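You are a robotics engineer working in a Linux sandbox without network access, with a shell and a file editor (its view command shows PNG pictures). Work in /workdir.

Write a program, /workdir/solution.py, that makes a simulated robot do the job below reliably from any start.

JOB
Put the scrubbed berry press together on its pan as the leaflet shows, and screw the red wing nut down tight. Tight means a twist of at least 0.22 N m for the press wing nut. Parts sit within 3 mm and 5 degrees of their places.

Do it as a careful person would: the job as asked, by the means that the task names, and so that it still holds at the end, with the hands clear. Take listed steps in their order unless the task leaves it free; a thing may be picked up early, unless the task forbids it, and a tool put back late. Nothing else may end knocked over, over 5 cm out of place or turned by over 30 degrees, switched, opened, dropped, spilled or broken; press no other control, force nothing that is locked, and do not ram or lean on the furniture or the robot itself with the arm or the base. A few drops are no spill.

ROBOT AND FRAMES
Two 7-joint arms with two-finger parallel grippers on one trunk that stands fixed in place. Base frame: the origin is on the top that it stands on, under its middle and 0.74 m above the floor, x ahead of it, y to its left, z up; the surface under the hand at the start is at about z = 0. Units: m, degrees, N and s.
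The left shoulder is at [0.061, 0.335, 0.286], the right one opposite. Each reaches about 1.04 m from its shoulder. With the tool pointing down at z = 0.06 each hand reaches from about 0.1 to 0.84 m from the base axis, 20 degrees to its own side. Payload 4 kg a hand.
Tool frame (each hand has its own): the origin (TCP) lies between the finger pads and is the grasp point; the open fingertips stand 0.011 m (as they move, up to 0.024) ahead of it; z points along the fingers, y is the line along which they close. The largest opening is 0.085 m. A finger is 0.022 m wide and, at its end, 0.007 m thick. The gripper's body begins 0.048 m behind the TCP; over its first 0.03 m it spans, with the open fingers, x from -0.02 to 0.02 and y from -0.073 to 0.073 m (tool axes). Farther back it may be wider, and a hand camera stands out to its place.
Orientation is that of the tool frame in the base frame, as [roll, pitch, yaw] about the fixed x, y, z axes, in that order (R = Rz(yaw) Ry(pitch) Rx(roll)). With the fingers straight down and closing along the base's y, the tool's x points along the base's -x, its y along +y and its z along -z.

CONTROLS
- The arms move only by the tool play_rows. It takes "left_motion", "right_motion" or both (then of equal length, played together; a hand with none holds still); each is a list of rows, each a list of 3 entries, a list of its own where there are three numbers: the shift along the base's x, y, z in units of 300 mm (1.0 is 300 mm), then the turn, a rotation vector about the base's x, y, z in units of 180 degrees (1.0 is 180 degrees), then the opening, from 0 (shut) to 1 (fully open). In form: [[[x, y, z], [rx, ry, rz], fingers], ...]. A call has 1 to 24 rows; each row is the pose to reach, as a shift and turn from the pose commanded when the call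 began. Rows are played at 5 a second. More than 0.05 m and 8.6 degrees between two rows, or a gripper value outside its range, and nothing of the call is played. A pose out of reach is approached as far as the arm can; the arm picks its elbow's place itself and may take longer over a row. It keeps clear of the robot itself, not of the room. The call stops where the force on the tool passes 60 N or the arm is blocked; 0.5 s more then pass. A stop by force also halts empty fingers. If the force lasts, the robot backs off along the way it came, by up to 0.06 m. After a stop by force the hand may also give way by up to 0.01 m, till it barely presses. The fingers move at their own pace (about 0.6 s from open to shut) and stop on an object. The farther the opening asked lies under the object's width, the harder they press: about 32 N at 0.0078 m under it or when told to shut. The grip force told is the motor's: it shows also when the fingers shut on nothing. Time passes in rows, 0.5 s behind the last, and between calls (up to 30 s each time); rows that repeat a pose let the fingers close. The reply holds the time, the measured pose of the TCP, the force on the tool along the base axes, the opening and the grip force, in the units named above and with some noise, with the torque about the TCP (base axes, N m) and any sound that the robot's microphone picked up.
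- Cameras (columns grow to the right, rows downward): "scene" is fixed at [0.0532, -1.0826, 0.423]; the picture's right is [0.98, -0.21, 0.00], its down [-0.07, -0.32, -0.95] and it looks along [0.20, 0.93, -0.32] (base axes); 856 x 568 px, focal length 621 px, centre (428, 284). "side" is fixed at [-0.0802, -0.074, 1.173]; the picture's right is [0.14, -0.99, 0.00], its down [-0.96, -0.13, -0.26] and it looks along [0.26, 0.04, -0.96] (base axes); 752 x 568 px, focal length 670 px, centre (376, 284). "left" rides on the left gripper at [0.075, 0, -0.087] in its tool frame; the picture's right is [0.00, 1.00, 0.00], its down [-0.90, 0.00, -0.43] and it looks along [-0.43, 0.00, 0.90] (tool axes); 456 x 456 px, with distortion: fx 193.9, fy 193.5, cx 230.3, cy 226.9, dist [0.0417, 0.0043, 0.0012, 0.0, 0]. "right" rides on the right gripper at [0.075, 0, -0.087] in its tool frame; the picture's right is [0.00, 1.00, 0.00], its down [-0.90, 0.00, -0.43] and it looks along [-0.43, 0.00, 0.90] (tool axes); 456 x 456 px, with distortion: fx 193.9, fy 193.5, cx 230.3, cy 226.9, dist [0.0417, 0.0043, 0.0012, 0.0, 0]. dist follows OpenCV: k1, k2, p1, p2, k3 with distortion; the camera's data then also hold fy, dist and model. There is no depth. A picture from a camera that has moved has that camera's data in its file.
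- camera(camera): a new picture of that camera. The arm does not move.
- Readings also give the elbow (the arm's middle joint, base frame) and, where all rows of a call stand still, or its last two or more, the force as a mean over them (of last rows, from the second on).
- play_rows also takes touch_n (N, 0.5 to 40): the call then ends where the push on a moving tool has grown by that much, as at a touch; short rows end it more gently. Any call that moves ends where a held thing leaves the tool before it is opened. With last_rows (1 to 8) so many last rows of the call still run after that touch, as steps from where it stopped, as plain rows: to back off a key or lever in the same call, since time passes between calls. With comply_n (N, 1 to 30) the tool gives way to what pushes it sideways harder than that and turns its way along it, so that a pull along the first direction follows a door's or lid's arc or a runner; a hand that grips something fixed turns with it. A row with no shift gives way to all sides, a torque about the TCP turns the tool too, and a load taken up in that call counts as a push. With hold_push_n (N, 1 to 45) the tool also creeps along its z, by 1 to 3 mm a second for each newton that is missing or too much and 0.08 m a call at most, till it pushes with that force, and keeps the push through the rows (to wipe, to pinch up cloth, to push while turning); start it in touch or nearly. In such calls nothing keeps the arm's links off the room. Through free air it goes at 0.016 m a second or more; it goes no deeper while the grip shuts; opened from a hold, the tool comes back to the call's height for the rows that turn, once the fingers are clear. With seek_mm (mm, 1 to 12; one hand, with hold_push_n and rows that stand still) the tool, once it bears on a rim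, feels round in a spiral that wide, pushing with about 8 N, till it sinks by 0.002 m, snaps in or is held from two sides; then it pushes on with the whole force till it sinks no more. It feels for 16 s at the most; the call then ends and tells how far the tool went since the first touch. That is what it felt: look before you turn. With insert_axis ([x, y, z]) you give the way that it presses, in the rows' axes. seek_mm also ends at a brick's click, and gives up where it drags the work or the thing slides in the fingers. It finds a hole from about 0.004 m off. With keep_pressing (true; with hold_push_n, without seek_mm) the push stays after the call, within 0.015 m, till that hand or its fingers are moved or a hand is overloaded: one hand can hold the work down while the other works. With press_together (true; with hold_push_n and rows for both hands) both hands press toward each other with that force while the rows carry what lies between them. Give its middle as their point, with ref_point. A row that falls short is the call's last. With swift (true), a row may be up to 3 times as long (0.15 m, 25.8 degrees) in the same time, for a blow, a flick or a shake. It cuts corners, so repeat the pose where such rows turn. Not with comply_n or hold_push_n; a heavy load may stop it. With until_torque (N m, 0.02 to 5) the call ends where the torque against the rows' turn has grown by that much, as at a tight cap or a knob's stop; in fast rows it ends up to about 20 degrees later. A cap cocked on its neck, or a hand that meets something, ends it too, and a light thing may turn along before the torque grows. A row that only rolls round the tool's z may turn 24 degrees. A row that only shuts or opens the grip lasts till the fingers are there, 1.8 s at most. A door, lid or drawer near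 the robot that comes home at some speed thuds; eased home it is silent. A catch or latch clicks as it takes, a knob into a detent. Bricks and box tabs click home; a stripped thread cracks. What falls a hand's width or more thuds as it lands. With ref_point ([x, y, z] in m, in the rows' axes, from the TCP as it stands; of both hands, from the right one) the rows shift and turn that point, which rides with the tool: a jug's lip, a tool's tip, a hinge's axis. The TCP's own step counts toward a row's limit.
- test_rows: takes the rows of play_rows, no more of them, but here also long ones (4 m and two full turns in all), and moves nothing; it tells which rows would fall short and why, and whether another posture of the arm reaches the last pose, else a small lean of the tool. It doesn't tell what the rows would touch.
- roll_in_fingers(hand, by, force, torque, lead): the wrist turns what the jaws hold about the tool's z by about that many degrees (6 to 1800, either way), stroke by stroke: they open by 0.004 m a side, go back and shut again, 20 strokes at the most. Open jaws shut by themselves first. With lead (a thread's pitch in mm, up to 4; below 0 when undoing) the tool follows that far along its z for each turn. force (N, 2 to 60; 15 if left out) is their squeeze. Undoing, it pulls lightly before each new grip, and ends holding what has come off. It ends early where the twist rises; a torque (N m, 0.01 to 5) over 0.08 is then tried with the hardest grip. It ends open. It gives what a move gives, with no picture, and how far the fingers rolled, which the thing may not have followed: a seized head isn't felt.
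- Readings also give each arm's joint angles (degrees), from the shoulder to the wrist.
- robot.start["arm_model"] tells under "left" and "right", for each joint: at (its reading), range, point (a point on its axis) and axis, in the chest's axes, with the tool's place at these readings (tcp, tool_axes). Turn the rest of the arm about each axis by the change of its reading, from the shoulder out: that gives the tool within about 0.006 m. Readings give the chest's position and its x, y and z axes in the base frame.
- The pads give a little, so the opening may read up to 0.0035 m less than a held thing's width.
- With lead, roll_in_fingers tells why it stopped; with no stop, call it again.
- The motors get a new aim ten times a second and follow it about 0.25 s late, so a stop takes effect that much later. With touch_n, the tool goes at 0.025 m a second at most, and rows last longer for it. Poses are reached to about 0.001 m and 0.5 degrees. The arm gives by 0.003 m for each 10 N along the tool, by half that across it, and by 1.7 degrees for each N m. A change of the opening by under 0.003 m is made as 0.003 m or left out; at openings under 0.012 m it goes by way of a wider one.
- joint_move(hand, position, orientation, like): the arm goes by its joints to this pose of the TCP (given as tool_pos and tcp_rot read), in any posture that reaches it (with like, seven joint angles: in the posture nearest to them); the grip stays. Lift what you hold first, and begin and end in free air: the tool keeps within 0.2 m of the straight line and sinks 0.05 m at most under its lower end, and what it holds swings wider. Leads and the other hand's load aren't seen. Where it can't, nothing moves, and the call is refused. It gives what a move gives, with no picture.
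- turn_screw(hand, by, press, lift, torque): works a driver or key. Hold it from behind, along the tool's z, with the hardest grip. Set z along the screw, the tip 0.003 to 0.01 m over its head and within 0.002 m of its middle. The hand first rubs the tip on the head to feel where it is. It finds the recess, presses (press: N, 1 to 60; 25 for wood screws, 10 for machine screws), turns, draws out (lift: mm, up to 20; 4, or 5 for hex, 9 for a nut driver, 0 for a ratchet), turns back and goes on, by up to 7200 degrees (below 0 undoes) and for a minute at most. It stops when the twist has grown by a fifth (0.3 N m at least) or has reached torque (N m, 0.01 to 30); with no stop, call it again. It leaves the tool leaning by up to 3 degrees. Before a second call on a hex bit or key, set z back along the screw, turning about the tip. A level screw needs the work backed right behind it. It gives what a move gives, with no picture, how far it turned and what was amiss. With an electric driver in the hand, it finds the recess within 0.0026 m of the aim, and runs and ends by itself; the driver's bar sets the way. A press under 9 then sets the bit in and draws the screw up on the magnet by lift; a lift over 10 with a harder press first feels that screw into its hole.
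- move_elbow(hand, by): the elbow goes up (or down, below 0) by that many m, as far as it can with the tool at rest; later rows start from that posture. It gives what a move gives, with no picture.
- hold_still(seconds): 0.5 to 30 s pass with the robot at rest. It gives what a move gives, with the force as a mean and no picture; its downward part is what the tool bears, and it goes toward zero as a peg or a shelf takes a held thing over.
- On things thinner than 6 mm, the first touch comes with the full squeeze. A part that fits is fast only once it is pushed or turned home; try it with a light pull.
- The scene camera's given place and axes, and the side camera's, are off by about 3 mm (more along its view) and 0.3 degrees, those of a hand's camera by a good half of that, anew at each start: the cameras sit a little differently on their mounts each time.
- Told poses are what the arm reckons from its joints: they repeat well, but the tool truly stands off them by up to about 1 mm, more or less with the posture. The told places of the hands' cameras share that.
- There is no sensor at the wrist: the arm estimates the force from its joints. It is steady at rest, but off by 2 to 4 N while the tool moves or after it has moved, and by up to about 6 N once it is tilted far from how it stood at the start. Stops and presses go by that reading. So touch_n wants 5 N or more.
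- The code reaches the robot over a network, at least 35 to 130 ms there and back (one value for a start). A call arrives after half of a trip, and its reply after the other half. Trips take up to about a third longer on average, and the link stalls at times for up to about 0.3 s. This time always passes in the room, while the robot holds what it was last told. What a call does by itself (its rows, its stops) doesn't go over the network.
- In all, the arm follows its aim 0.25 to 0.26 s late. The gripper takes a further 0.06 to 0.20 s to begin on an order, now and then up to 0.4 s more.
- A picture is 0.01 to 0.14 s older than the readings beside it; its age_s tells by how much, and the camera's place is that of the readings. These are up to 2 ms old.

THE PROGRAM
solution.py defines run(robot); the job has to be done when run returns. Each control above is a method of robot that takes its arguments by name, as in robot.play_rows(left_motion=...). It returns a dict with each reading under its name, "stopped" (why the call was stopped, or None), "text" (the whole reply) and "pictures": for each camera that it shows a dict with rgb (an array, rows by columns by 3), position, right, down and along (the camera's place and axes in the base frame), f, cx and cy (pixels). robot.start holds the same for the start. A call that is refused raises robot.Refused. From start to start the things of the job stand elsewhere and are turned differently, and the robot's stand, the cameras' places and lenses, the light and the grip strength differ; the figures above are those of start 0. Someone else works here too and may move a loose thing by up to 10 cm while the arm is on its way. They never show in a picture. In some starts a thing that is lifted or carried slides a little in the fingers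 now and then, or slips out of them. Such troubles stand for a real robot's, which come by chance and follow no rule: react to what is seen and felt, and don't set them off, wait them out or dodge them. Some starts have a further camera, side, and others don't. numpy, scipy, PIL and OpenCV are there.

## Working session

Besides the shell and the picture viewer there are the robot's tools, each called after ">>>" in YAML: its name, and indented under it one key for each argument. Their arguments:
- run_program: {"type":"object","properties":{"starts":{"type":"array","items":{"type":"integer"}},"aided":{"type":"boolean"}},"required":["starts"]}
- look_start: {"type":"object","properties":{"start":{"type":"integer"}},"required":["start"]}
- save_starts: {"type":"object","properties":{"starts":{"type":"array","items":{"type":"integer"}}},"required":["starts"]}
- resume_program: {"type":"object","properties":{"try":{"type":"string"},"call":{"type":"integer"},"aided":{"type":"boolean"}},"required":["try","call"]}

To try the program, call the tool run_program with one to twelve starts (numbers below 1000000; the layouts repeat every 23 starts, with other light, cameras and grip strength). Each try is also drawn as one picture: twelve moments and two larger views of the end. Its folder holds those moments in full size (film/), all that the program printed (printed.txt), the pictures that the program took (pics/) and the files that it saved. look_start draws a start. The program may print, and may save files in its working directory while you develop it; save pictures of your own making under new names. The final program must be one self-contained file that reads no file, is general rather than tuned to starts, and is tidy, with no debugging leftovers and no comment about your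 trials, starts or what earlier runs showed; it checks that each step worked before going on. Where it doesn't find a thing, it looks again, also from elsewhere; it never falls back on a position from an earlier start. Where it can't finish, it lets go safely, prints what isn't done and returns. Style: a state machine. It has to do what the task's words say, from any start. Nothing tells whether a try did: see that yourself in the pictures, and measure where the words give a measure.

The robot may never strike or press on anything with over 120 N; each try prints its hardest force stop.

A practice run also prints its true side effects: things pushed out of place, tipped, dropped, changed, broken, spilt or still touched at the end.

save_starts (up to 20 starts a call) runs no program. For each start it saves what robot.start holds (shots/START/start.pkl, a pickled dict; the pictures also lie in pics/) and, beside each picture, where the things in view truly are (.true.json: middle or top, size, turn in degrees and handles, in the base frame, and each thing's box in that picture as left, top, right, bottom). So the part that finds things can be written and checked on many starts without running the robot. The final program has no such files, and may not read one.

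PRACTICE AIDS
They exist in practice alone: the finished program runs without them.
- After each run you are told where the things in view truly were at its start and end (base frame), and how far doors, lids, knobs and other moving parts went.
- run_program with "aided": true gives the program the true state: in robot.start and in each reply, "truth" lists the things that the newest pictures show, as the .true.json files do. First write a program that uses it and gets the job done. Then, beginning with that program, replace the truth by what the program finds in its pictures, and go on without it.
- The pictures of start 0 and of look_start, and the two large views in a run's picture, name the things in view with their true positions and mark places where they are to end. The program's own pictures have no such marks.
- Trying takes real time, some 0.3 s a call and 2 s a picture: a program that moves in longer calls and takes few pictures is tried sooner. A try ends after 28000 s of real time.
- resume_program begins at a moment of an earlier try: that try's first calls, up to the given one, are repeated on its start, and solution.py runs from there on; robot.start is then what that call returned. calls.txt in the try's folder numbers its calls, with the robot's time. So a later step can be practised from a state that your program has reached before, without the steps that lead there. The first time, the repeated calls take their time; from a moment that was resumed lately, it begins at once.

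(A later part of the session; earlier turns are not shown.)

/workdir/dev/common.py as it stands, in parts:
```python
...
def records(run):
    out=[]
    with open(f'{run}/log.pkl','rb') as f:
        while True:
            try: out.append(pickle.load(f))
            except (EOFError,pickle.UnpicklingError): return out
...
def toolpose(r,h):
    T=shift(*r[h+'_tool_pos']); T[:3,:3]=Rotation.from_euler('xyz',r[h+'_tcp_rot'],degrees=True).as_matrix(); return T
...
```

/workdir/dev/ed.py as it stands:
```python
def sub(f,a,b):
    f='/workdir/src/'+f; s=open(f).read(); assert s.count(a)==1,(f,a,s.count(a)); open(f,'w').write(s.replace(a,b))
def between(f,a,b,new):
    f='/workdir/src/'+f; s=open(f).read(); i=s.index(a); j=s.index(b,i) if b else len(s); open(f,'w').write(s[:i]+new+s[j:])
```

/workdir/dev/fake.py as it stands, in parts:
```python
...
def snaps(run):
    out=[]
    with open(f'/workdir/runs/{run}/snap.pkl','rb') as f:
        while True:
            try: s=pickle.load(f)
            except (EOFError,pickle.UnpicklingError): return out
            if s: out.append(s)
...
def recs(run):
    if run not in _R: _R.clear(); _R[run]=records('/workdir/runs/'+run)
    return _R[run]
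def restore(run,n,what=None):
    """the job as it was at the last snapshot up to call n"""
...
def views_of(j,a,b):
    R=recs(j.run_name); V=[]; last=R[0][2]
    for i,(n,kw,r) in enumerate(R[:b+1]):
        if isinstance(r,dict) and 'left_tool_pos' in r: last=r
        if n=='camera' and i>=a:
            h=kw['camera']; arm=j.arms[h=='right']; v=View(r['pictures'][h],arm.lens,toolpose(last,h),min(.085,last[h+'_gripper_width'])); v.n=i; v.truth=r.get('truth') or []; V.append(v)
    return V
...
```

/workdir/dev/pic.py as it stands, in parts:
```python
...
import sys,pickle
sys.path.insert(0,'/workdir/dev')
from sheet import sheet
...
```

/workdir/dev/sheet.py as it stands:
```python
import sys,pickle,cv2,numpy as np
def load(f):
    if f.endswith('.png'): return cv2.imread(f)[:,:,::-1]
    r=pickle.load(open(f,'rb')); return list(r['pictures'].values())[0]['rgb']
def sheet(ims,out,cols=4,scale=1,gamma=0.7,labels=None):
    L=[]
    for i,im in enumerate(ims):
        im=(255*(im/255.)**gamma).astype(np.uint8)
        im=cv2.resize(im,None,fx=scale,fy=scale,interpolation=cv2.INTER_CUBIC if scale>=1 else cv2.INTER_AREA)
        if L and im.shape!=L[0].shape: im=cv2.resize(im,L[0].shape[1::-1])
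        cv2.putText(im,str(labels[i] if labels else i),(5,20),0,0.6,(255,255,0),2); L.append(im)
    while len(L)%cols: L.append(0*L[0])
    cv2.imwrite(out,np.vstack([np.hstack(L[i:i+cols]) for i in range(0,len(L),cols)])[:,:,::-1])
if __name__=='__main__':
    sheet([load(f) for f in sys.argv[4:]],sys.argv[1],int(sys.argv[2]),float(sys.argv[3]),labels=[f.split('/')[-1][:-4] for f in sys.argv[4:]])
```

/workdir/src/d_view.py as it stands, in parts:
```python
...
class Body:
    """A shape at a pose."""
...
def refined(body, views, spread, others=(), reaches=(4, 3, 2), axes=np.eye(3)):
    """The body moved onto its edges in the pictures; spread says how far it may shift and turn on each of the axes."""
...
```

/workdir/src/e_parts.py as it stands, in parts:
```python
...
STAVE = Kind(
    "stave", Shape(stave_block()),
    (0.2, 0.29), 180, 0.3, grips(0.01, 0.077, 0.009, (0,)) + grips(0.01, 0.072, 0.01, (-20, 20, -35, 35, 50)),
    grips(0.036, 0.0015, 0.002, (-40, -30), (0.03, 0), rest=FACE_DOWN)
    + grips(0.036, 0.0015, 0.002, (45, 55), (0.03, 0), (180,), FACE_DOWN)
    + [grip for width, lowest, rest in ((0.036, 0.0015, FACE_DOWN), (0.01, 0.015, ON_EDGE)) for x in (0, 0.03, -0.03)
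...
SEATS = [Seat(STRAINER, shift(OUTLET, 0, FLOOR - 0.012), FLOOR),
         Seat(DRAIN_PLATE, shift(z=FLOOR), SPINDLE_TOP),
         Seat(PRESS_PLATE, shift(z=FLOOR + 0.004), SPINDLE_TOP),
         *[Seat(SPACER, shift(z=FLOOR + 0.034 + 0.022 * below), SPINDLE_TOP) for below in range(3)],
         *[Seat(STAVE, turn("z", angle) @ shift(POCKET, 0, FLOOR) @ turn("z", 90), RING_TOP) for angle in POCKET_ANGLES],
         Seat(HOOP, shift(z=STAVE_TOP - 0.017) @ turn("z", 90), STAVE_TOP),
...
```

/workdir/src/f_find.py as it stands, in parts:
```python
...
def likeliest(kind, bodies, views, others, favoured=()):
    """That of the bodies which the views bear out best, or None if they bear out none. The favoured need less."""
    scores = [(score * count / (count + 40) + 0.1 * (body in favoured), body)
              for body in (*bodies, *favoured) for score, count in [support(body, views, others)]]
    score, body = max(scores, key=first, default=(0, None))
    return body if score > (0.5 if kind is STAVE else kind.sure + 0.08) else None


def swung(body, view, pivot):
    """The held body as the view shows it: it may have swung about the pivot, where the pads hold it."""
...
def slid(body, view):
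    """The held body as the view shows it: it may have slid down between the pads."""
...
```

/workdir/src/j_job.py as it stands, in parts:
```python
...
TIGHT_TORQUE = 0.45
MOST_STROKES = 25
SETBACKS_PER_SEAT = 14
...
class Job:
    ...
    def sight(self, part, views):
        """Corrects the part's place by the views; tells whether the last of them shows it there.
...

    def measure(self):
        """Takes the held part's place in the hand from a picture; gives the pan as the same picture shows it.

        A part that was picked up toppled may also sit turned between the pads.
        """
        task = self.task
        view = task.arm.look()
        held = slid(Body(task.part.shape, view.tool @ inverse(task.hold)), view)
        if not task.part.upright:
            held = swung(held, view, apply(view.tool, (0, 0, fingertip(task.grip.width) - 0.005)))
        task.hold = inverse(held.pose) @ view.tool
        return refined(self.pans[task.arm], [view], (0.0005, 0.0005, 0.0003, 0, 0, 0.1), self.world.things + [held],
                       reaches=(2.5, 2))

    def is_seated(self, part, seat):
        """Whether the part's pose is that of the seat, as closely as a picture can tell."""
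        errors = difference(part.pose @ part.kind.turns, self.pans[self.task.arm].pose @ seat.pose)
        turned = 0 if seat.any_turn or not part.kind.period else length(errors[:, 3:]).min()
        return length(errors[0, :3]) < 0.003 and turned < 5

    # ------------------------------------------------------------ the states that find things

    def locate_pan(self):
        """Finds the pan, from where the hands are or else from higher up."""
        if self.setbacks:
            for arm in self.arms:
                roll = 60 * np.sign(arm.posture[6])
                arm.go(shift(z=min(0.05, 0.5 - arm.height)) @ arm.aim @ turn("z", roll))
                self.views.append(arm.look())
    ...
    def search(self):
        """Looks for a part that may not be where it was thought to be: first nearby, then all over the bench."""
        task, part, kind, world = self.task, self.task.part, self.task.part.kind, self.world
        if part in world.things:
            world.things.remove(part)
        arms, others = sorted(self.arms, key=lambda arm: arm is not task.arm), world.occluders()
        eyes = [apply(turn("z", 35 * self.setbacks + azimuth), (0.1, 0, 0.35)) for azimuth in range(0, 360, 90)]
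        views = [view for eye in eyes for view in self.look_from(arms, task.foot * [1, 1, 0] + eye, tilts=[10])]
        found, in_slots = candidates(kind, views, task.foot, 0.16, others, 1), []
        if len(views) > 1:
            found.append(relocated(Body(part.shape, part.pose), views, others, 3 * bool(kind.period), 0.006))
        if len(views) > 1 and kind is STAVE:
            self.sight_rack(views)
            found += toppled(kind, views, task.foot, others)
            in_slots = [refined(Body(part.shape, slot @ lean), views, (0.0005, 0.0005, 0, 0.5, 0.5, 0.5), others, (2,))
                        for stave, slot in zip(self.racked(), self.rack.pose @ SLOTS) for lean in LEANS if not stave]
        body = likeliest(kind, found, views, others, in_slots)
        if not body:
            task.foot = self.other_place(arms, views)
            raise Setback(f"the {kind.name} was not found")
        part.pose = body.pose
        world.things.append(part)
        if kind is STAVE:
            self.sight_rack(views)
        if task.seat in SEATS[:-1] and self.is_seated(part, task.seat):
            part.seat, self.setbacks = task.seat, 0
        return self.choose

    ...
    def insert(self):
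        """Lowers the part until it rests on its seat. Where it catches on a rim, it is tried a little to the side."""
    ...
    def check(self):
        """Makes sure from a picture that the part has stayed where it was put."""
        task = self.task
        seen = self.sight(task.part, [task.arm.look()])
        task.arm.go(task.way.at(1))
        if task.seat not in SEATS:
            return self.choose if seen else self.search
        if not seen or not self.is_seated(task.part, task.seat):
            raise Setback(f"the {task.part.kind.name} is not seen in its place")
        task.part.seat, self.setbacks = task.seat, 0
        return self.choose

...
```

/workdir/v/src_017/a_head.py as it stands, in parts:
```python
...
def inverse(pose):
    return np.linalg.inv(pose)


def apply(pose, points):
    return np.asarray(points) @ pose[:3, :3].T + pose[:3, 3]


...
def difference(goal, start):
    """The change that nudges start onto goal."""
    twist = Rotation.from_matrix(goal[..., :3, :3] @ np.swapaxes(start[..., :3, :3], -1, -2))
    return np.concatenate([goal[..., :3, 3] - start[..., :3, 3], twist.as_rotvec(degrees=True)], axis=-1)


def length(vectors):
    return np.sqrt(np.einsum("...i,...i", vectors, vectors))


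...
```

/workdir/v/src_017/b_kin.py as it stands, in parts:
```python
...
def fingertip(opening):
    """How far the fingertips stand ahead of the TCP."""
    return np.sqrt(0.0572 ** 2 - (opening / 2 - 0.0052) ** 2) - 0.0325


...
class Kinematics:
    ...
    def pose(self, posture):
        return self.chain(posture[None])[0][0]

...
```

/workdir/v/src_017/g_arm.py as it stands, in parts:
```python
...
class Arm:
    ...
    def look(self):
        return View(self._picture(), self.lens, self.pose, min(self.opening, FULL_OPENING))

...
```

```bash
cd /workdir; cat > dev/t26.py <<'EOF'
from common import *
for run in sys.argv[1:]:
    R=records('runs/'+run); last=None; print(run); line=''
    for i,(n,kw,r) in enumerate(R):
        if not isinstance(r,dict) or 'left_tool_pos' not in r: continue
        if 'until_torque' in kw:
            h='left' if 'left_motion' in kw else 'right'
            d=difference(toolpose(r,h),toolpose(last,h))
            if r['stopped'] or kw['until_torque']>0.3:
                print('  ',i,kw['until_torque'],'turn',round(d[5]),'z',r[h+'_tool_pos'][2],'T0',last[h+'_ft_torque'][2],'T',r[h+'_ft_torque'],'F',r[h+'_wrist_force'],'w',r[h+'_gripper_width'],(r['stopped'] or '')[:130 if i%50==0 else 18])
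        last=r
EOF
python3 dev/t26.py 018_start17 018_start15 018_start11 018_start4
```

```text
018_start17
   512 0.2 turn -5 z 0.2077 T0 0.09 T [-0.26, -0.01, 0.13] F [1.2, 1.4, -2.3] w 0.0304 stopped in row 3 (
   520 0.2 turn -92 z 0.207 T0 0.06 T [-0.14, 0.12, 0.32] F [1.6, 1.3, 0.5] w 0.0304 stopped in row 24 
   527 0.2 turn -14 z 0.2062 T0 -0.03 T [-0.18, 0.0, 0.0] F [-1.6, 0.3, 0.8] w 0.0304 stopped in row 5 (
   534 0.2 turn -24 z 0.2064 T0 0.04 T [0.0, 0.11, -0.11] F [0.5, 0.9, 2.1] w 0.0304 stopped in row 8 (
   541 0.2 turn -21 z 0.2058 T0 -0.06 T [-0.41, -0.03, -0.02] F [1.1, 1.5, 0.3] w 0.0304 stopped in row 6 (
   557 0.2 turn -94 z 0.2038 T0 0.05 T [-0.09, -0.04, 0.26] F [0.2, 1.1, 1.7] w 0.0304 stopped in row 24 
   584 0.2 turn -9 z 0.2024 T0 -0.01 T [-0.38, 0.26, 0.04] F [1.7, 1.2, 1.4] w 0.0304 stopped in row 3 (
   591 0.2 turn -9 z 0.2012 T0 -0.02 T [-0.23, 0.09, 0.19] F [0.6, 1.0, -1.0] w 0.0304 stopped in row 4 (
   616 0.2 turn -6 z 0.1997 T0 0.07 T [-0.21, 0.17, -0.03] F [1.2, 1.3, 1.0] w 0.0304 stopped in row 3 (
   623 0.45 turn -23 z 0.2004 T0 0.08 T [-0.41, 0.22, 0.03] F [1.6, 1.8, 0.5] w 0.0352 
   624 0.45 turn -23 z 0.1999 T0 0.03 T [-0.41, 0.0, -0.08] F [0.5, 1.4, 0.8] w 0.0352 
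   625 0.45 turn -23 z 0.2001 T0 -0.08 T [-0.19, -0.03, 0.0] F [0.3, 0.9, 1.1] w 0.0352 
   633 0.2 turn -25 z 0.1998 T0 -0.02 T [-0.33, 0.0, 0.22] F [0.6, 1.5, 1.1] w 0.0304 stopped in row 7 (
   641 0.45 turn -23 z 0.1992 T0 0.19 T [-0.16, -0.02, 0.27] F [-0.1, 0.7, 0.0] w 0.0352 
   642 0.45 turn -23 z 0.1995 T0 0.27 T [-0.08, 0.13, 0.13] F [1.0, 0.4, -0.3] w 0.0352 
   643 0.45 turn -23 z 0.1994 T0 0.13 T [-0.27, 0.17, -0.02] F [1.0, 0.6, 0.6] w 0.0352 
   650 0.2 turn -24 z 0.2012 T0 -0.04 T [-0.27, 0.18, 0.07] F [1.0, 1.2, 0.8] w 0.0304 stopped in row 8 (right hand): the torque grew by the amount asked; the commanded pose is now the measured one
   657 0.45 turn -24 z 0.1992 T0 0.2 T [-0.31, 0.21, 0.12] F [1.3, 0.8, 0.2] w 0.0352 
   658 0.45 turn -23 z 0.1992 T0 0.12 T [-0.23, 0.05, 0.05] F [0.1, 0.7, 0.8] w 0.0352 
   659 0.45 turn -23 z 0.1994 T0 0.05 T [-0.3, 0.16, -0.2] F [0.5, 1.1, 0.7] w 0.0352 
   685 0.2 turn -8 z 0.196 T0 -0.04 T [-0.73, 0.12, 0.11] F [0.5, 2.6, 2.1] w 0.0304 stopped in row 3 (
   693 0.45 turn -23 z 0.1978 T0 0.1 T [-0.21, 0.05, -0.06] F [0.7, 1.3, -0.2] w 0.0352 
   694 0.45 turn -23 z 0.197 T0 -0.06 T [-0.09, 0.07, 0.22] F [-0.2, 0.2, 1.0] w 0.0352 
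   695 0.45 turn -24 z 0.1975 T0 0.22 T [-0.15, -0.15, 0.01] F [-0.3, 0.1, -0.5] w 0.0352 
   713 0.2 turn -21 z 0.1951 T0 0.07 T [0.12, -0.09, 0.2] F [0.1, 0.9, 0.8] w 0.0304 stopped in row 7 (
   721 0.45 turn -23 z 0.1951 T0 0.19 T [0.07, 0.22, -0.08] F [0.7, 0.5, 1.6] w 0.0352 
   722 0.45 turn -20 z 0.1952 T0 -0.08 T [-0.22, 0.11, 0.3] F [0.5, 0.9, -0.1] w 0.0361 stopped in row 22 
   729 0.2 turn 0 z 0.197 T0 0.11 T [-0.67, 0.08, 0.19] F [0.4, 0.5, 3.1] w 0.0304 stopped in row 2 (
   736 0.45 turn -23 z 0.1947 T0 0.18 T [-0.5, 0.04, 0.22] F [0.0, 1.9, 1.3] w 0.0352 
   737 0.45 turn -20 z 0.1949 T0 0.22 T [-0.37, 0.16, 0.6] F [0.2, 1.1, 0.2] w 0.0361 stopped in row 24 
018_start15
   614 0.2 turn -19 z 0.2062 T0 0.16 T [-0.13, -0.28, 0.16] F [-1.5, 0.5, 0.8] w 0.0304 stopped in row 6 (
   639 0.2 turn -9 z 0.2046 T0 0.15 T [-0.11, 0.18, 0.19] F [-0.4, 0.5, 1.9] w 0.0304 stopped in row 3 (
   664 0.2 turn -9 z 0.203 T0 0.04 T [-0.03, -0.1, 0.17] F [-0.4, 0.3, 1.3] w 0.0304 stopped in row 3 (
   689 0.2 turn -14 z 0.2006 T0 0.11 T [-0.1, -0.15, 0.3] F [-0.8, 1.2, 1.6] w 0.0304 stopped in row 5 (
   696 0.2 turn -19 z 0.2026 T0 0.08 T [-0.23, -0.16, 0.22] F [-0.2, 1.9, 2.0] w 0.0304 stopped in row 6 (
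   703 0.2 turn -24 z 0.2029 T0 0.17 T [-0.29, -0.11, 0.17] F [-0.8, 1.8, 0.1] w 0.0304 stopped in row 7 (
   728 0.2 turn -4 z 0.1985 T0 0.01 T [-0.17, -0.18, 0.15] F [-1.1, 1.2, 0.2] w 0.0304 stopped in row 3 (
   735 0.45 turn -23 z 0.2002 T0 0.26 T [-0.03, -0.3, 0.07] F [-1.2, 0.7, 2.1] w 0.0352 
   736 0.45 turn -23 z 0.2004 T0 0.07 T [-0.03, -0.25, 0.26] F [-1.9, 0.9, 1.6] w 0.0352 
   737 0.45 turn -23 z 0.2001 T0 0.26 T [-0.01, 0.0, 0.25] F [0.3, -0.1, 0.5] w 0.0352 
   745 0.2 turn -14 z 0.1996 T0 0.13 T [0.13, -0.33, 0.17] F [-1.3, -1.2, 2.8] w 0.0304 stopped in row 5 (
   753 0.45 turn -23 z 0.198 T0 0.2 T [-0.23, -0.26, 0.19] F [-0.9, 0.8, 1.2] w 0.0352 
   754 0.45 turn -23 z 0.198 T0 0.19 T [-0.24, -0.37, 0.12] F [-3.5, 1.6, 0.7] w 0.0352 
   755 0.45 turn -23 z 0.1979 T0 0.12 T [0.02, -0.23, 0.17] F [-1.6, 0.9, 2.7] w 0.0352 
   782 0.2 turn -12 z 0.1963 T0 0.2 T [0.03, -0.19, 0.15] F [-1.3, -0.1, 2.5] w 0.0304 stopped in row 5 (
   790 0.45 turn -24 z 0.197 T0 0.28 T [-0.33, -0.16, 0.11] F [-0.4, 2.0, 2.3] w 0.0352 
   791 0.45 turn -20 z 0.1966 T0 0.11 T [-0.1, -0.24, 1.14] F [-1.6, -0.1, 1.8] w 0.0349 stopped in row 24 
018_start11
   553 0.2 turn -10 z 0.2034 T0 0.06 T [0.22, 0.37, -0.02] F [1.1, -0.7, -2.8] w 0.0304 stopped in row 4 (
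   563 0.2 turn -6 z 0.2021 T0 0.0 T [0.34, 0.0, 0.19] F [-0.3, -1.4, 0.9] w 0.0304 stopped in row 3 (
   571 0.2 turn -8 z 0.2018 T0 -0.07 T [0.39, 0.05, 0.07] F [0.5, -0.7, -1.5] w 0.0304 stopped in row 3 (
   588 0.2 turn -10 z 0.2004 T0 0.03 T [0.27, 0.27, 0.12] F [1.6, -0.3, -0.9] w 0.0304 stopped in row 4 (
   613 0.2 turn -19 z 0.1989 T0 0.04 T [0.24, 0.06, 0.19] F [-0.3, -0.7, -2.8] w 0.0304 stopped in row 6 (
   620 0.45 turn -23 z 0.1996 T0 0.14 T [0.38, 0.18, -0.01] F [1.2, -1.1, -1.5] w 0.0351 
   621 0.45 turn -24 z 0.1995 T0 -0.01 T [0.31, -0.1, 0.09] F [-0.9, -1.2, -0.5] w 0.0351 
   622 0.45 turn -23 z 0.1998 T0 0.09 T [0.54, 0.27, 0.1] F [1.2, -3.1, -3.7] w 0.0351 
   648 0.2 turn -11 z 0.1962 T0 -0.05 T [0.23, 0.22, 0.03] F [0.6, -1.3, -0.7] w 0.0304 stopped in row 4 (
   656 0.45 turn -23 z 0.1961 T0 0.14 T [0.28, 0.13, 0.09] F [-0.2, -1.1, -1.6] w 0.0351 
   657 0.45 turn -23 z 0.1964 T0 0.09 T [0.45, -0.26, -0.03] F [-1.4, -2.1, -0.9] w 0.0351 
   658 0.45 turn -23 z 0.1963 T0 -0.03 T [0.31, 0.2, -0.03] F [1.2, -1.1, -0.9] w 0.0351 
   665 0.2 turn -61 z 0.1965 T0 0.03 T [0.5, 0.24, 0.11] F [1.0, -3.0, -1.0] w 0.0304 stopped in row 17 
   672 0.45 turn -23 z 0.1974 T0 -0.01 T [0.34, 0.13, 0.08] F [0.2, -2.2, -2.8] w 0.0351 
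   673 0.45 turn -23 z 0.1971 T0 0.08 T [0.18, -0.09, 0.03] F [-0.7, -1.0, -2.1] w 0.0351 
   674 0.45 turn -23 z 0.1969 T0 0.03 T [0.53, -0.01, 0.12] F [-1.0, -1.2, -1.6] w 0.0351 
   682 0.2 turn -22 z 0.1959 T0 0.1 T [0.43, 0.18, 0.11] F [0.5, -1.9, 0.2] w 0.0304 stopped in row 8 (
   690 0.45 turn -23 z 0.1949 T0 0.11 T [0.44, -0.17, 0.04] F [-0.6, -2.3, -0.7] w 0.0351 
   691 0.45 turn -17 z 0.1956 T0 0.04 T [0.52, -0.19, 1.35] F [0.3, -2.2, -2.4] w 0.0343 stopped in row 22 
018_start4
   541 0.2 turn -11 z 0.2016 T0 -0.1 T [-0.06, -0.01, -0.16] F [0.0, 0.5, -0.5] w 0.0302 stopped in row 4 (
   605 0.2 turn -28 z 0.1947 T0 -0.11 T [0.28, -0.15, 0.07] F [-1.1, -0.1, -0.5] w 0.0302 stopped in row 9 (
   613 0.45 turn -23 z 0.1961 T0 0.0 T [0.12, 0.02, -0.11] F [0.1, -0.6, -1.8] w 0.0353 
   614 0.45 turn -20 z 0.1961 T0 -0.11 T [0.14, -0.04, 0.6] F [-0.4, -0.8, 0.0] w 0.0364 stopped in row 24 
```

```bash
cd /workdir; for r in 3 4 9 10 11 15 16 17 18; do echo == $r; awk '/CHOOSE hoop/{f=1} /CHOOSE collar/{f=0} f' runs/018_start$r/printed.txt | grep -v "^   #" | cut -c1-140 | grep -v "^      pan"; done
```

```text
== 3
@449 CHOOSE hoop 14 left grip 2 course 0.0 tilt 0 to tilt 0 cost 0.8 [311.0, 385.0] cpu 81
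@453 sight hoop True [0.82, 317.0] [-0.7, 1.2] err [0.2, 1.3, 0.0] tilt 0
@455 sight hoop True [0.81, 315.0] [0.3, 0.0] err [0.5, 1.3, 0.0] tilt 0
@457 sight hoop True [0.81, 325.0] [-0.1, -0.3] err [0.4, 1.0, 0.0] tilt 0
@464 inhand 1.0 err [1.1, -0.2, -0.0] tilt 0
@468 inhand 0.0 err [1.0, 0.3, -0.5] tilt 0
@472 release hoop off [0.2, -0.8, -0.6]
@476 sight hoop True [0.78, 269.0] [0.4, -0.4] err [1.5, -0.1, 0.1] tilt 0
== 4
@413 CHOOSE hoop 14 left grip 0 course 0.0 tilt 0 to tilt 0 cost 1.4 [201.4, 579.3] cpu 73
@418 sight hoop True [0.72, 379.0] [0.2, 0.1] err [-0.4, -0.6, 0.0] tilt 0
@420 sight hoop True [0.66, 395.0] [-0.1, 0.2] err [-0.5, -0.3, 0.0] tilt 0
@422 sight hoop True [0.74, 363.0] [0.1, 0.4] err [-0.4, 0.1, 0.0] tilt 0
@429 inhand 0.5 err [0.0, -0.1, -0.1] tilt 0
@432 inhand 0.0 err [0.1, 0.7, -0.5] tilt 0
@438 release hoop off [-0.0, -0.6, -0.8]
@442 sight hoop True [0.81, 373.0] [1.0, 0.0] err [0.4, -0.2, 0.3] tilt 0
== 9
@422 CHOOSE hoop 14 left grip 0 course 0.0 tilt 0 to tilt 0 cost 1.0 [364.3, 315.1] cpu 70
@427 sight hoop True [0.85, 379.0] [-1.0, 1.2] err [0.2, 0.2, 0.0] tilt 0
@429 sight hoop True [0.88, 391.0] [-0.0, 0.1] err [0.2, 0.3, 0.0] tilt 0
@431 sight hoop True [0.83, 363.0] [-0.2, 0.0] err [0.0, 0.4, 0.0] tilt 0
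@438 inhand 0.5 err [0.1, 0.9, 0.1] tilt 0
@440 inhand 0.0 err [-0.2, 0.6, -0.2] tilt 0
@446 release hoop off [-0.5, -0.5, -0.7]
@450 sight hoop True [0.76, 378.0] [0.4, -0.5] err [0.9, -0.9, 0.1] tilt 0
== 10
@418 CHOOSE hoop 14 left grip 0 course 0.0 tilt 0 to tilt 0 cost 1.1 [403.2, 333.4] cpu 68
@423 sight hoop True [0.75, 377.0] [-0.2, 0.0] err [0.0, 0.4, 0.0] tilt 0
@425 sight hoop True [0.76, 389.0] [-0.1, -0.1] err [-0.1, 0.3, 0.0] tilt 0
@427 sight hoop True [0.76, 353.0] [-0.1, -0.0] err [-0.2, 0.3, 0.0] tilt 0
@433 inhand 0.5 err [0.2, 0.7, 0.0] tilt 0
@437 inhand 0.0 err [0.5, 0.4, 0.4] tilt 1
@442 release hoop off [0.9, -0.5, -0.6]
@446 sight hoop True [0.82, 375.0] [0.9, -0.2] err [-0.1, 1.0, 0.3] tilt 0
== 11
@446 CHOOSE hoop 14 left grip 0 course 0.0 tilt 0 to tilt 0 cost 1.2 [359.0, 265.7] cpu 76
@450 sight hoop True [0.77, 378.0] [0.2, 0.0] err [1.3, -0.2, 0.0] tilt 0
@452 sight hoop True [0.77, 394.0] [-0.1, -0.3] err [1.1, -0.6, 0.0] tilt 0
@454 sight hoop True [0.81, 352.0] [0.2, 0.1] err [1.4, -0.5, 0.0] tilt 0
@460 inhand 0.5 err [1.6, 0.1, -0.3] tilt 0
@464 inhand 0.5 err [1.6, 0.4, -0.1] tilt 0
@467 release hoop off [-0.8, -1.1, -0.9]
@471 sight hoop True [0.8, 375.0] [-1.1, -1.3] err [1.3, -0.2, 0.3] tilt 0
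== 15
@502 CHOOSE hoop 14 left grip 3 course 0.0 tilt 0 to tilt 0 cost 1.2 [266.6, 440.4] cpu 112
@508 sight hoop True [0.75, 317.0] [-0.4, 0.0] err [0.2, -0.6, 0.0] tilt 0
@510 sight hoop True [0.7, 312.0] [0.0, -0.2] err [0.2, -0.7, 0.0] tilt 0
@512 sight hoop True [0.72, 309.0] [0.2, -0.0] err [0.4, -0.7, 0.0] tilt 0
@519 inhand 23.0 err [-1.9, 1.5, -5.3] tilt 4
@521 inhand 0.0 err [-2.5, 2.0, -5.0] tilt 4
@524 release hoop off [-0.3, 0.2, -3.7]
@528 sight hoop True [0.83, 279.0] [2.0, 0.4] err [0.3, -0.5, 0.2] tilt 0
== 16
@417 CHOOSE hoop 14 right grip 2 course 0.006 tilt 0 to tilt 0 cost 1.0 [250.9, 385.7] cpu 72
@420 sight hoop True [0.78, 353.0] [1.1, 0.2] err [1.0, -1.1, 0.0] tilt 0
@422 sight hoop True [0.79, 356.0] [0.1, -0.0] err [1.1, -1.1, 0.0] tilt 0
@424 sight hoop True [0.76, 310.0] [0.3, -0.0] err [1.4, -1.2, 0.0] tilt 0
@431 inhand 0.5 err [0.0, -0.7, 0.4] tilt 0
@434 inhand 0.0 err [-0.6, -0.5, -0.1] tilt 1
@437 release hoop off [-0.1, 1.7, 0.0]
@441 sight hoop True [0.82, 264.0] [-0.2, 0.5] err [0.1, -0.0, 0.1] tilt 0
== 17
@432 CHOOSE hoop 14 left grip 0 course 0.0 tilt 0 to tilt 0 cost 0.8 [327.0, 583.2] cpu 72
@436 sight hoop True [0.87, 378.0] [0.3, 0.4] err [0.3, -0.5, 0.0] tilt 0
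@438 sight hoop True [0.85, 387.0] [0.2, -0.1] err [0.5, -0.5, 0.0] tilt 0
@440 sight hoop True [0.8, 327.0] [0.1, -0.1] err [0.7, -0.6, 0.0] tilt 0
@447 inhand 0.5 err [0.3, -0.2, -0.0] tilt 0
@450 inhand 0.0 err [0.3, 0.3, 0.3] tilt 0
@456 release hoop off [0.1, -1.0, -0.6]
@460 sight hoop True [0.8, 369.0] [0.1, -0.4] err [-0.5, -0.6, 0.2] tilt 0
== 18
@460 CHOOSE hoop 14 left grip 0 course 0.0 tilt 0 to tilt 0 cost 0.8 [473.4, 396.8] cpu 81
@466 sight hoop True [0.81, 377.0] [0.4, -0.1] err [-0.3, 0.7, 0.0] tilt 0
@468 sight hoop True [0.79, 375.0] [-0.1, -0.0] err [-0.4, 0.6, 0.0] tilt 0
@470 sight hoop True [0.78, 352.0] [-0.1, -0.1] err [-0.5, 0.5, 0.0] tilt 0
@477 inhand 0.0 err [-1.2, -0.7, -0.4] tilt 0
@480 inhand 0.0 err [-0.7, 0.3, 0.1] tilt 0
@485 release hoop off [0.8, -0.8, -0.3]
@489 sight hoop True [0.75, 374.0] [1.2, -0.4] err [0.2, 0.9, 0.1] tilt 0
```

```bash
cd /workdir; cat > dev/slips.py <<'EOF'
"""natural slips: what, from which height, how it landed"""
import sys,pickle,glob,subprocess,numpy as np
runs=[f.split('/')[1] for p in sys.argv[1:] for f in subprocess.run(f'grep -l "left the tool" runs/{p}/printed.txt',shell=True,capture_output=True,text=True).stdout.split()]
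for run in runs:
    ev=[]; pre=None
    with open(f'runs/{run}/log.pkl','rb') as f:
        i=-1
        while True:
            try: n,kw,r=pickle.load(f)
            except Exception: break
            i+=1
            if not isinstance(r,dict): continue
            if 'left the tool' in (r.get('stopped') or ''):
                h=kw.get('hand') or ('left' if 'left_motion' in kw else 'right'); p=np.array(r[h+'_tool_pos'])
                ev.append(dict(i=i,n=n,p=p,z0=last[h+'_tool_pos'][2],rot=r[h+'_tcp_rot'],w=last[h+'_gripper_width'],seen={}))
            if 'left_tool_pos' in r: last=r
            for e in ev:
                if n=='camera' and i<e['i']+14:
                    for t in r.get('truth') or ():
                        if np.hypot(*(np.array(t['centre'][:2])-e['p'][:2]))<0.13 and (t['tilt']>3 or np.hypot(*(np.array(t['centre'][:2])-e['p'][:2]))<0.03): e['seen'][t['name'][-8:],tuple(t['centre'])]=t['tilt']
    for e in ev: print(run,e['i'],e['n'],'w',e['w'],'z',e['z0'],e['p'],np.round(e['rot'][:2]),list(e['seen'].items())[-3:])
EOF
python3 dev/slips.py '01[1-68]*'
```

```text
012_start0 158 play_rows w 0.0525 z 0.0246 [ 0.4398 -0.3237  0.0647] [180. -40.] []
013_start0 149 play_rows w 0.0536 z 0.0249 [ 0.4696 -0.2412  0.0651] [-180.  -40.] [(('er block', (0.468, -0.235, 0.011)), 0)]
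013_start0 521 play_rows w 0.0435 z 0.2204 [ 0.3087 -0.1329  0.2383] [-177.    0.] []
013_start13 127 play_rows w 0.0524 z 0.0246 [ 0.5367 -0.189   0.0651] [180. -40.] [(('er block', (0.53, -0.192, 0.011)), 0)]
013_start4 506 play_rows w 0.0022 z 0.2364 [0.3117 0.1703 0.2385] [-178.    0.] [(('ak stave', (0.359, 0.252, 0.07)), 90), (('ak stave', (0.256, 0.174, 0.103)), 4), (('ket hoop', (0.31, 0.177, 0.161)), 5)]
015_start5 8 play_rows w 0.034 z 0.1996 [0.3147 0.0746 0.1995] [-180.    0.] []
015_start5 12 play_rows w 0.0344 z 0.1995 [0.315  0.0748 0.1993] [-180.    0.] []
015_start5 14 play_rows w 0.034 z 0.1993 [0.3147 0.0748 0.1994] [-180.   -0.] []
015_start5 16 play_rows w 0.034 z 0.1996 [0.315  0.0747 0.1998] [-180.   -0.] []
015_start5 20 play_rows w 0.0348 z 0.1999 [0.3155 0.0746 0.1993] [-180.   -0.] []
015_start5 22 play_rows w 0.0344 z 0.1995 [0.3157 0.0744 0.1997] [-180.   -0.] [(('er block', (0.314, 0.074, 0.122)), 0), (('t collar', (0.316, 0.076, 0.16)), 0), (('wing nut', (0.315, 0.075, 0.181)), 0)]
015_start5 25 play_rows w 0.0359 z 0.2 [0.3154 0.0747 0.2003] [-180.   -0.] [(('er block', (0.314, 0.074, 0.122)), 0), (('t collar', (0.316, 0.076, 0.16)), 0), (('wing nut', (0.315, 0.075, 0.181)), 0)]
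015_start5 30 play_rows w 0.0366 z 0.2002 [0.3157 0.0746 0.1999] [-180.   -0.] [(('er block', (0.314, 0.074, 0.122)), 0), (('t collar', (0.316, 0.076, 0.16)), 0), (('wing nut', (0.315, 0.075, 0.181)), 0)]
016_start0 158 play_rows w 0.0531 z 0.0249 [ 0.4669 -0.2309  0.0626] [-180.  -25.] [(('er block', (0.467, -0.238, 0.011)), 0)]
016_start0 280 play_rows w 0.0099 z 0.1079 [0.2337 0.0692 0.1478] [180.  -0.] [(('ak stave', (0.259, 0.023, 0.024)), 106)]
016_start0 337 play_rows w 0.0099 z 0.1018 [0.5003 0.241  0.1363] [-180.    0.] [(('ak stave', (0.5, 0.235, 0.048)), 0)]
016_start0 1198 play_rows w 0.0099 z 0.1105 [0.4607 0.0792 0.1188] [-180.   -0.] [(('ak stave', (0.422, 0.117, 0.005)), 90)]
016_start0 1553 play_rows w 0.0099 z 0.111 [0.4619 0.0019 0.1189] [180.  -0.] [(('ak stave', (0.422, 0.039, 0.005)), 90), (('ak stave', (0.422, 0.117, 0.005)), 90)]
016_start1 472 play_rows w 0.0436 z 0.066 [ 0.5793 -0.3568  0.197 ] [-180.  -35.] [(('t collar', (0.585, -0.35, 0.005)), 0)]
016_start1 520 play_rows w 0.0304 z 0.0316 [ 0.4198 -0.6307  0.0716] [180.   0.] []
016_start13 76 play_rows w 0.0236 z 0.0684 [ 0.1872 -0.0621  0.1979] [180. -50.] [(('in plate', (0.167, -0.054, 0.01)), 0)]
016_start13 278 play_rows w 0.01 z 0.108 [0.2561 0.2649 0.1437] [-180.   -0.] [(('ak stave', (0.257, 0.265, 0.054)), 0)]
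018_start15 104 play_rows w 0.0227 z 0.0686 [ 0.5777 -0.4376  0.3106] [-180.  -50.] [(('in plate', (0.588, -0.43, 0.01)), 0)]
018_start15 268 play_rows w 0.0099 z 0.1078 [0.2461 0.1797 0.1471] [-180.   -0.] [(('ak stave', (0.246, 0.181, 0.054)), 0)]
018_start15 539 play_rows w 0.0435 z 0.0656 [ 0.3578 -0.229   0.2926] [-180.  -35.] [(('t collar', (0.363, -0.229, 0.005)), 0)]
```

```bash
cd /workdir
cat > /tmp/e10.py <<'EOF'
import sys; sys.path.insert(0,'/workdir/dev')
from ed import *
sub('f_find.py','score * count / (count + 40) + 0.1','score * count / (count + 20) + 0.1')
sub('f_find.py','(0.5 if kind is STAVE else kind.sure + 0.08)','(0.52 if kind is STAVE else kind.sure)')
sub('j_job.py','MOST_STROKES = 25','MOST_STROKES = 45')
between('j_job.py','    def measure(self):','    # ------------------------------------------------------------ the states that find things','''    def pan_in(self, views, *held):
        """The pan as these views show it, which share their errors with all else that is measured in them."""
        return refined(self.pans[self.active], views, (0.0005, 0.0005, 0.0003, 0, 0, 0.1), (*self.world.things, *held), (2.5, 2))

    def measure(self):
        """Takes the held part's place in the hand from a picture; gives the pan as the same picture shows it.

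        A part that was picked up toppled may also sit turned between the pads.
        """
        task = self.task
        view = task.arm.look()
        held = slid(Body(task.part.shape, view.tool @ inverse(task.hold)), view)
        if not task.part.upright:
            held = swung(held, view, apply(view.tool, (0, 0, fingertip(task.grip.width) - 0.005)))
        task.hold = inverse(held.pose) @ view.tool
        return self.pan_in([view], held)

    def is_seated(self, part, seat, views):
        """Whether the part has the seat's pose, with a margin for what a picture can't tell."""
        errors = difference(part.pose @ part.kind.turns, self.pan_in(views).pose @ seat.pose)
        turned = length(errors[:, 3:5] if seat.any_turn or not part.kind.period else errors[:, 3:]).min()
        return length(errors[0, :3]) < 0.0025 and turned < 4

''')
sub('j_job.py','self.is_seated(part, task.seat):','self.is_seated(part, task.seat, views):')
sub('j_job.py','''        seen = self.sight(task.part, [task.arm.look()])
''','''        views = [task.arm.look()]
        seen = self.sight(task.part, views)
''')
sub('j_job.py','self.is_seated(task.part, task.seat):','self.is_seated(task.part, task.seat, views):')
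EOF
python3 /tmp/e10.py
cat > dev/t27.py <<'EOF'
"""is_seated statistics on recorded checks"""
from fake import *
for run in sys.argv[1:]:
    S=snaps(run); R=recs(run); out=[]
    for a,s in zip(S,S[1:]):
        if s['what']!='choose' or a['what']!='carry' or not s['task']: continue
        j=restore(run,s['n'],'choose'); t=j.task
        if t.seat not in SEATS[:-1]: continue
        V=views_of(j,s['n']-3,s['n'])[-1:]; p=t.part
        e0=difference(p.pose,j.pans[t.arm].pose@t.seat.pose)[:3]; e1=difference(p.pose,j.pan_in(V).pose@t.seat.pose)[:3]
        T=[x for x in V[0].truth if x['name']=='oak stave' and abs(x['centre'][2]-.103)<.002]
        e=length(difference(p.pose@p.kind.turns,j.pan_in(V).pose@t.seat.pose)[:,3:]).min()
        out.append('%s %.1f/%.1f%s'%(p.kind.name[:3],1e3*length(e0),1e3*length(e1),'(%.0f)'%e if p.kind.period else ''))
    print(run[4:],' '.join(out),flush=True)
EOF
(python3 dev/t27.py 018_start{3,4,9,10,11} > /tmp/a.txt 2>&1 &  python3 dev/t27.py 018_start{15,16,17,18} > /tmp/b.txt 2>&1; wait); cat /tmp/a.txt /tmp/b.txt
```

```text
start3 str 0.9/0.2 dra 1.4/0.9 pre 0.6/0.4 spa 0.6/0.7 spa 0.5/0.5 spa 0.7/1.1 sta 0.8/0.6(1) sta 1.4/0.8(0) sta 0.9/1.0(1) sta 0.2/0.3(0) sta 0.8/0.6(1) sta 0.8/0.6(0) sta 1.1/0.9(0) sta 0.6/0.6(0) hoo 0.7/0.5(0) col 0.7/0.4
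start4 str 1.0/0.7 dra 1.7/1.7 pre 0.4/0.6 spa 0.8/0.8 spa 1.2/1.0 spa 0.8/0.8 sta 1.5/1.4(1) sta 1.5/1.0(0) sta 0.7/0.9(0) sta 1.1/1.3(0) sta 0.9/0.6(1) sta 0.7/0.6(0) sta 1.2/0.7(0) sta 0.5/0.1(0) hoo 0.8/0.3(0) col 1.3/0.8
start9 str 1.1/0.9 dra 1.5/1.6 pre 0.7/1.1 spa 0.5/0.2 spa 0.9/1.1 spa 1.2/0.7 sta 0.8/0.6(0) sta 1.0/0.6(0) sta 0.6/0.9(0) sta 0.7/0.7(0) sta 0.6/0.5(0) sta 0.5/0.3(0) sta 0.6/0.5(1) sta 0.9/0.8(0) hoo 0.5/0.4(1) col 0.9/0.7
start10 str 1.0/0.6 dra 1.1/1.0 pre 0.4/0.8 spa 0.5/0.5 spa 0.6/0.8 spa 0.3/0.3 sta 1.0/0.8(0) sta 0.2/0.2(0) sta 0.8/1.1(1) sta 0.4/0.6(0) sta 0.4/0.6(1) sta 0.9/0.7(0) sta 1.1/1.0(0) sta 0.6/0.3(0) hoo 1.0/1.2(0) col 2.1/1.5
start11 str 0.7/0.8 dra 1.5/1.5 pre 1.3/1.2 spa 1.1/0.8 spa 0.6/0.4 spa 1.2/1.0 sta 1.2/0.7(1) sta 0.9/0.6(0) sta 1.2/0.9(0) sta 0.5/0.4(0) sta 0.9/0.7(1) sta 0.6/0.7(1) sta 1.4/1.0(0) sta 1.5/0.9(0) hoo 1.4/2.0(0) col 0.5/0.5
start15 str 1.7/1.2 dra 2.2/1.2 pre 0.9/0.5 spa 1.5/0.7 spa 1.4/0.9 spa 1.9/1.2 sta 0.7/0.5(1) sta 1.0/0.8(0) sta 1.1/0.8(1) sta 0.6/0.5(0) sta 0.4/0.4(0) sta 1.1/0.8(1) sta 0.7/0.5(0) sta 0.5/0.3(0) hoo 2.6/1.8(1) col 0.6/1.1
start16 str 0.8/0.7 dra 0.5/0.9 pre 0.3/0.9 spa 0.6/0.8 spa 0.6/0.3 spa 1.1/1.1 sta 0.5/0.5(0) sta 0.6/0.8(0) sta 0.7/0.6(0) sta 0.6/0.4(0) sta 0.4/0.1(0) sta 0.6/0.4(0) sta 0.8/0.8(0) sta 0.6/0.8(0) hoo 0.9/0.8(0) col 0.9/0.6
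start17 str 0.4/0.4 dra 1.1/1.0 pre 1.4/1.5 spa 0.8/0.7 spa 0.9/0.6 spa 1.1/0.9 sta 0.6/0.7(0) sta 0.6/0.4(0) sta 0.5/0.3(1) sta 0.6/0.3(0) sta 0.5/0.1(0) sta 0.9/0.8(0) sta 0.9/0.7(0) sta 0.9/0.9(0) hoo 0.9/0.6(0) col 0.9/0.6
start18 str 1.0/0.6 dra 0.9/0.6 pre 0.7/0.4 spa 0.9/0.9 spa 0.7/0.6 spa 0.4/0.4 sta 0.6/0.3(1) sta 0.9/0.8(1) sta 0.4/0.7(1) sta 0.8/1.0(1) sta 1.1/0.9(0) sta 0.6/0.7(0) sta 0.6/0.2(0) sta 0.6/0.5(1) hoo 1.0/1.2(0) col 0.2/0.2
```

```bash
cd /workdir; ls; wc -l src/*; cat build.sh; cat dev/ev.sh
```

```text
__pycache__
build.sh
dev
pics
runs
shots
solution.py
src
start0
v
   88 src/a_head.py
  120 src/b_kin.py
  121 src/c_shapes.py
  245 src/d_view.py
  159 src/e_parts.py
  249 src/f_find.py
  185 src/g_arm.py
  172 src/h_world.py
  593 src/j_job.py
 1932 total
#!/bin/bash
# ./build.sh            -> final program
# ./build.sh dev [file] -> with the logging hook (and an experiment that redefines run)
cd /workdir
cat src/*.py > solution.py
if [ "$1" = dev ]; then [ -n "$2" ] && cat "$2" >> solution.py; cat dev/hook.py >> solution.py; fi
python3 -m py_compile solution.py && wc -l solution.py
#!/bin/bash
# ev.sh RUN [N] -> events of a run
grep -E 'DROP|CHOOSE|Setback|search|likeliest|swung|PROBE|False|done|together|Error|File| nut ' runs/$1/printed.txt | grep -v '^   #' | grep -v 'dropped on purpose' | sed -e 's/stopped in row . (.* hand): //' -e 's/; the commanded.*//' -e 's/ cpu.*//' | cut -c1-150 | uniq -c | sed 's/^ *1 //' | head -${2:-70}
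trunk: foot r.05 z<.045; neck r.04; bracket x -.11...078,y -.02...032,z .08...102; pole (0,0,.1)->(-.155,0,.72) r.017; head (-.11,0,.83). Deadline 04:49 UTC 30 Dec
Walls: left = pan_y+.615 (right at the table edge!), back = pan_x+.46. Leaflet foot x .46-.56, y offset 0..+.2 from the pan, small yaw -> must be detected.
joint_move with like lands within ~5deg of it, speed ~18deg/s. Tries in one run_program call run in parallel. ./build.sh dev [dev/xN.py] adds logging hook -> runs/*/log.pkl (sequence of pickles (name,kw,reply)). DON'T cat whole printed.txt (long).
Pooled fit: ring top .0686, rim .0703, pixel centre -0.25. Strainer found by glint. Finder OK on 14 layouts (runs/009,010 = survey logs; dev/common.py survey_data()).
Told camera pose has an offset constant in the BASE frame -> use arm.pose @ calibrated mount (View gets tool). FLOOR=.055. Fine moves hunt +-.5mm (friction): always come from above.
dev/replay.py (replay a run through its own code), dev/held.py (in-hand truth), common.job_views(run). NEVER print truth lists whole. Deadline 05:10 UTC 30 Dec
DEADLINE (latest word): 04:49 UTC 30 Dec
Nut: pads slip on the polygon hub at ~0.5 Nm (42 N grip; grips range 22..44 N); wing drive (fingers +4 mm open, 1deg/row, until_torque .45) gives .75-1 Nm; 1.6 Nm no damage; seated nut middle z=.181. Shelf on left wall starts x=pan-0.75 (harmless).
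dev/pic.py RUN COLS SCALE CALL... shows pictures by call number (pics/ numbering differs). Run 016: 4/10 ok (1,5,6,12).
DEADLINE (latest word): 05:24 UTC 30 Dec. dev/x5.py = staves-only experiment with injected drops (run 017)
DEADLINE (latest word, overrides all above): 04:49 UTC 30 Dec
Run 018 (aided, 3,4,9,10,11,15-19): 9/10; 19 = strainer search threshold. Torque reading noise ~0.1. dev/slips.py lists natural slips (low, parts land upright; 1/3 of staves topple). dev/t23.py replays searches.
```

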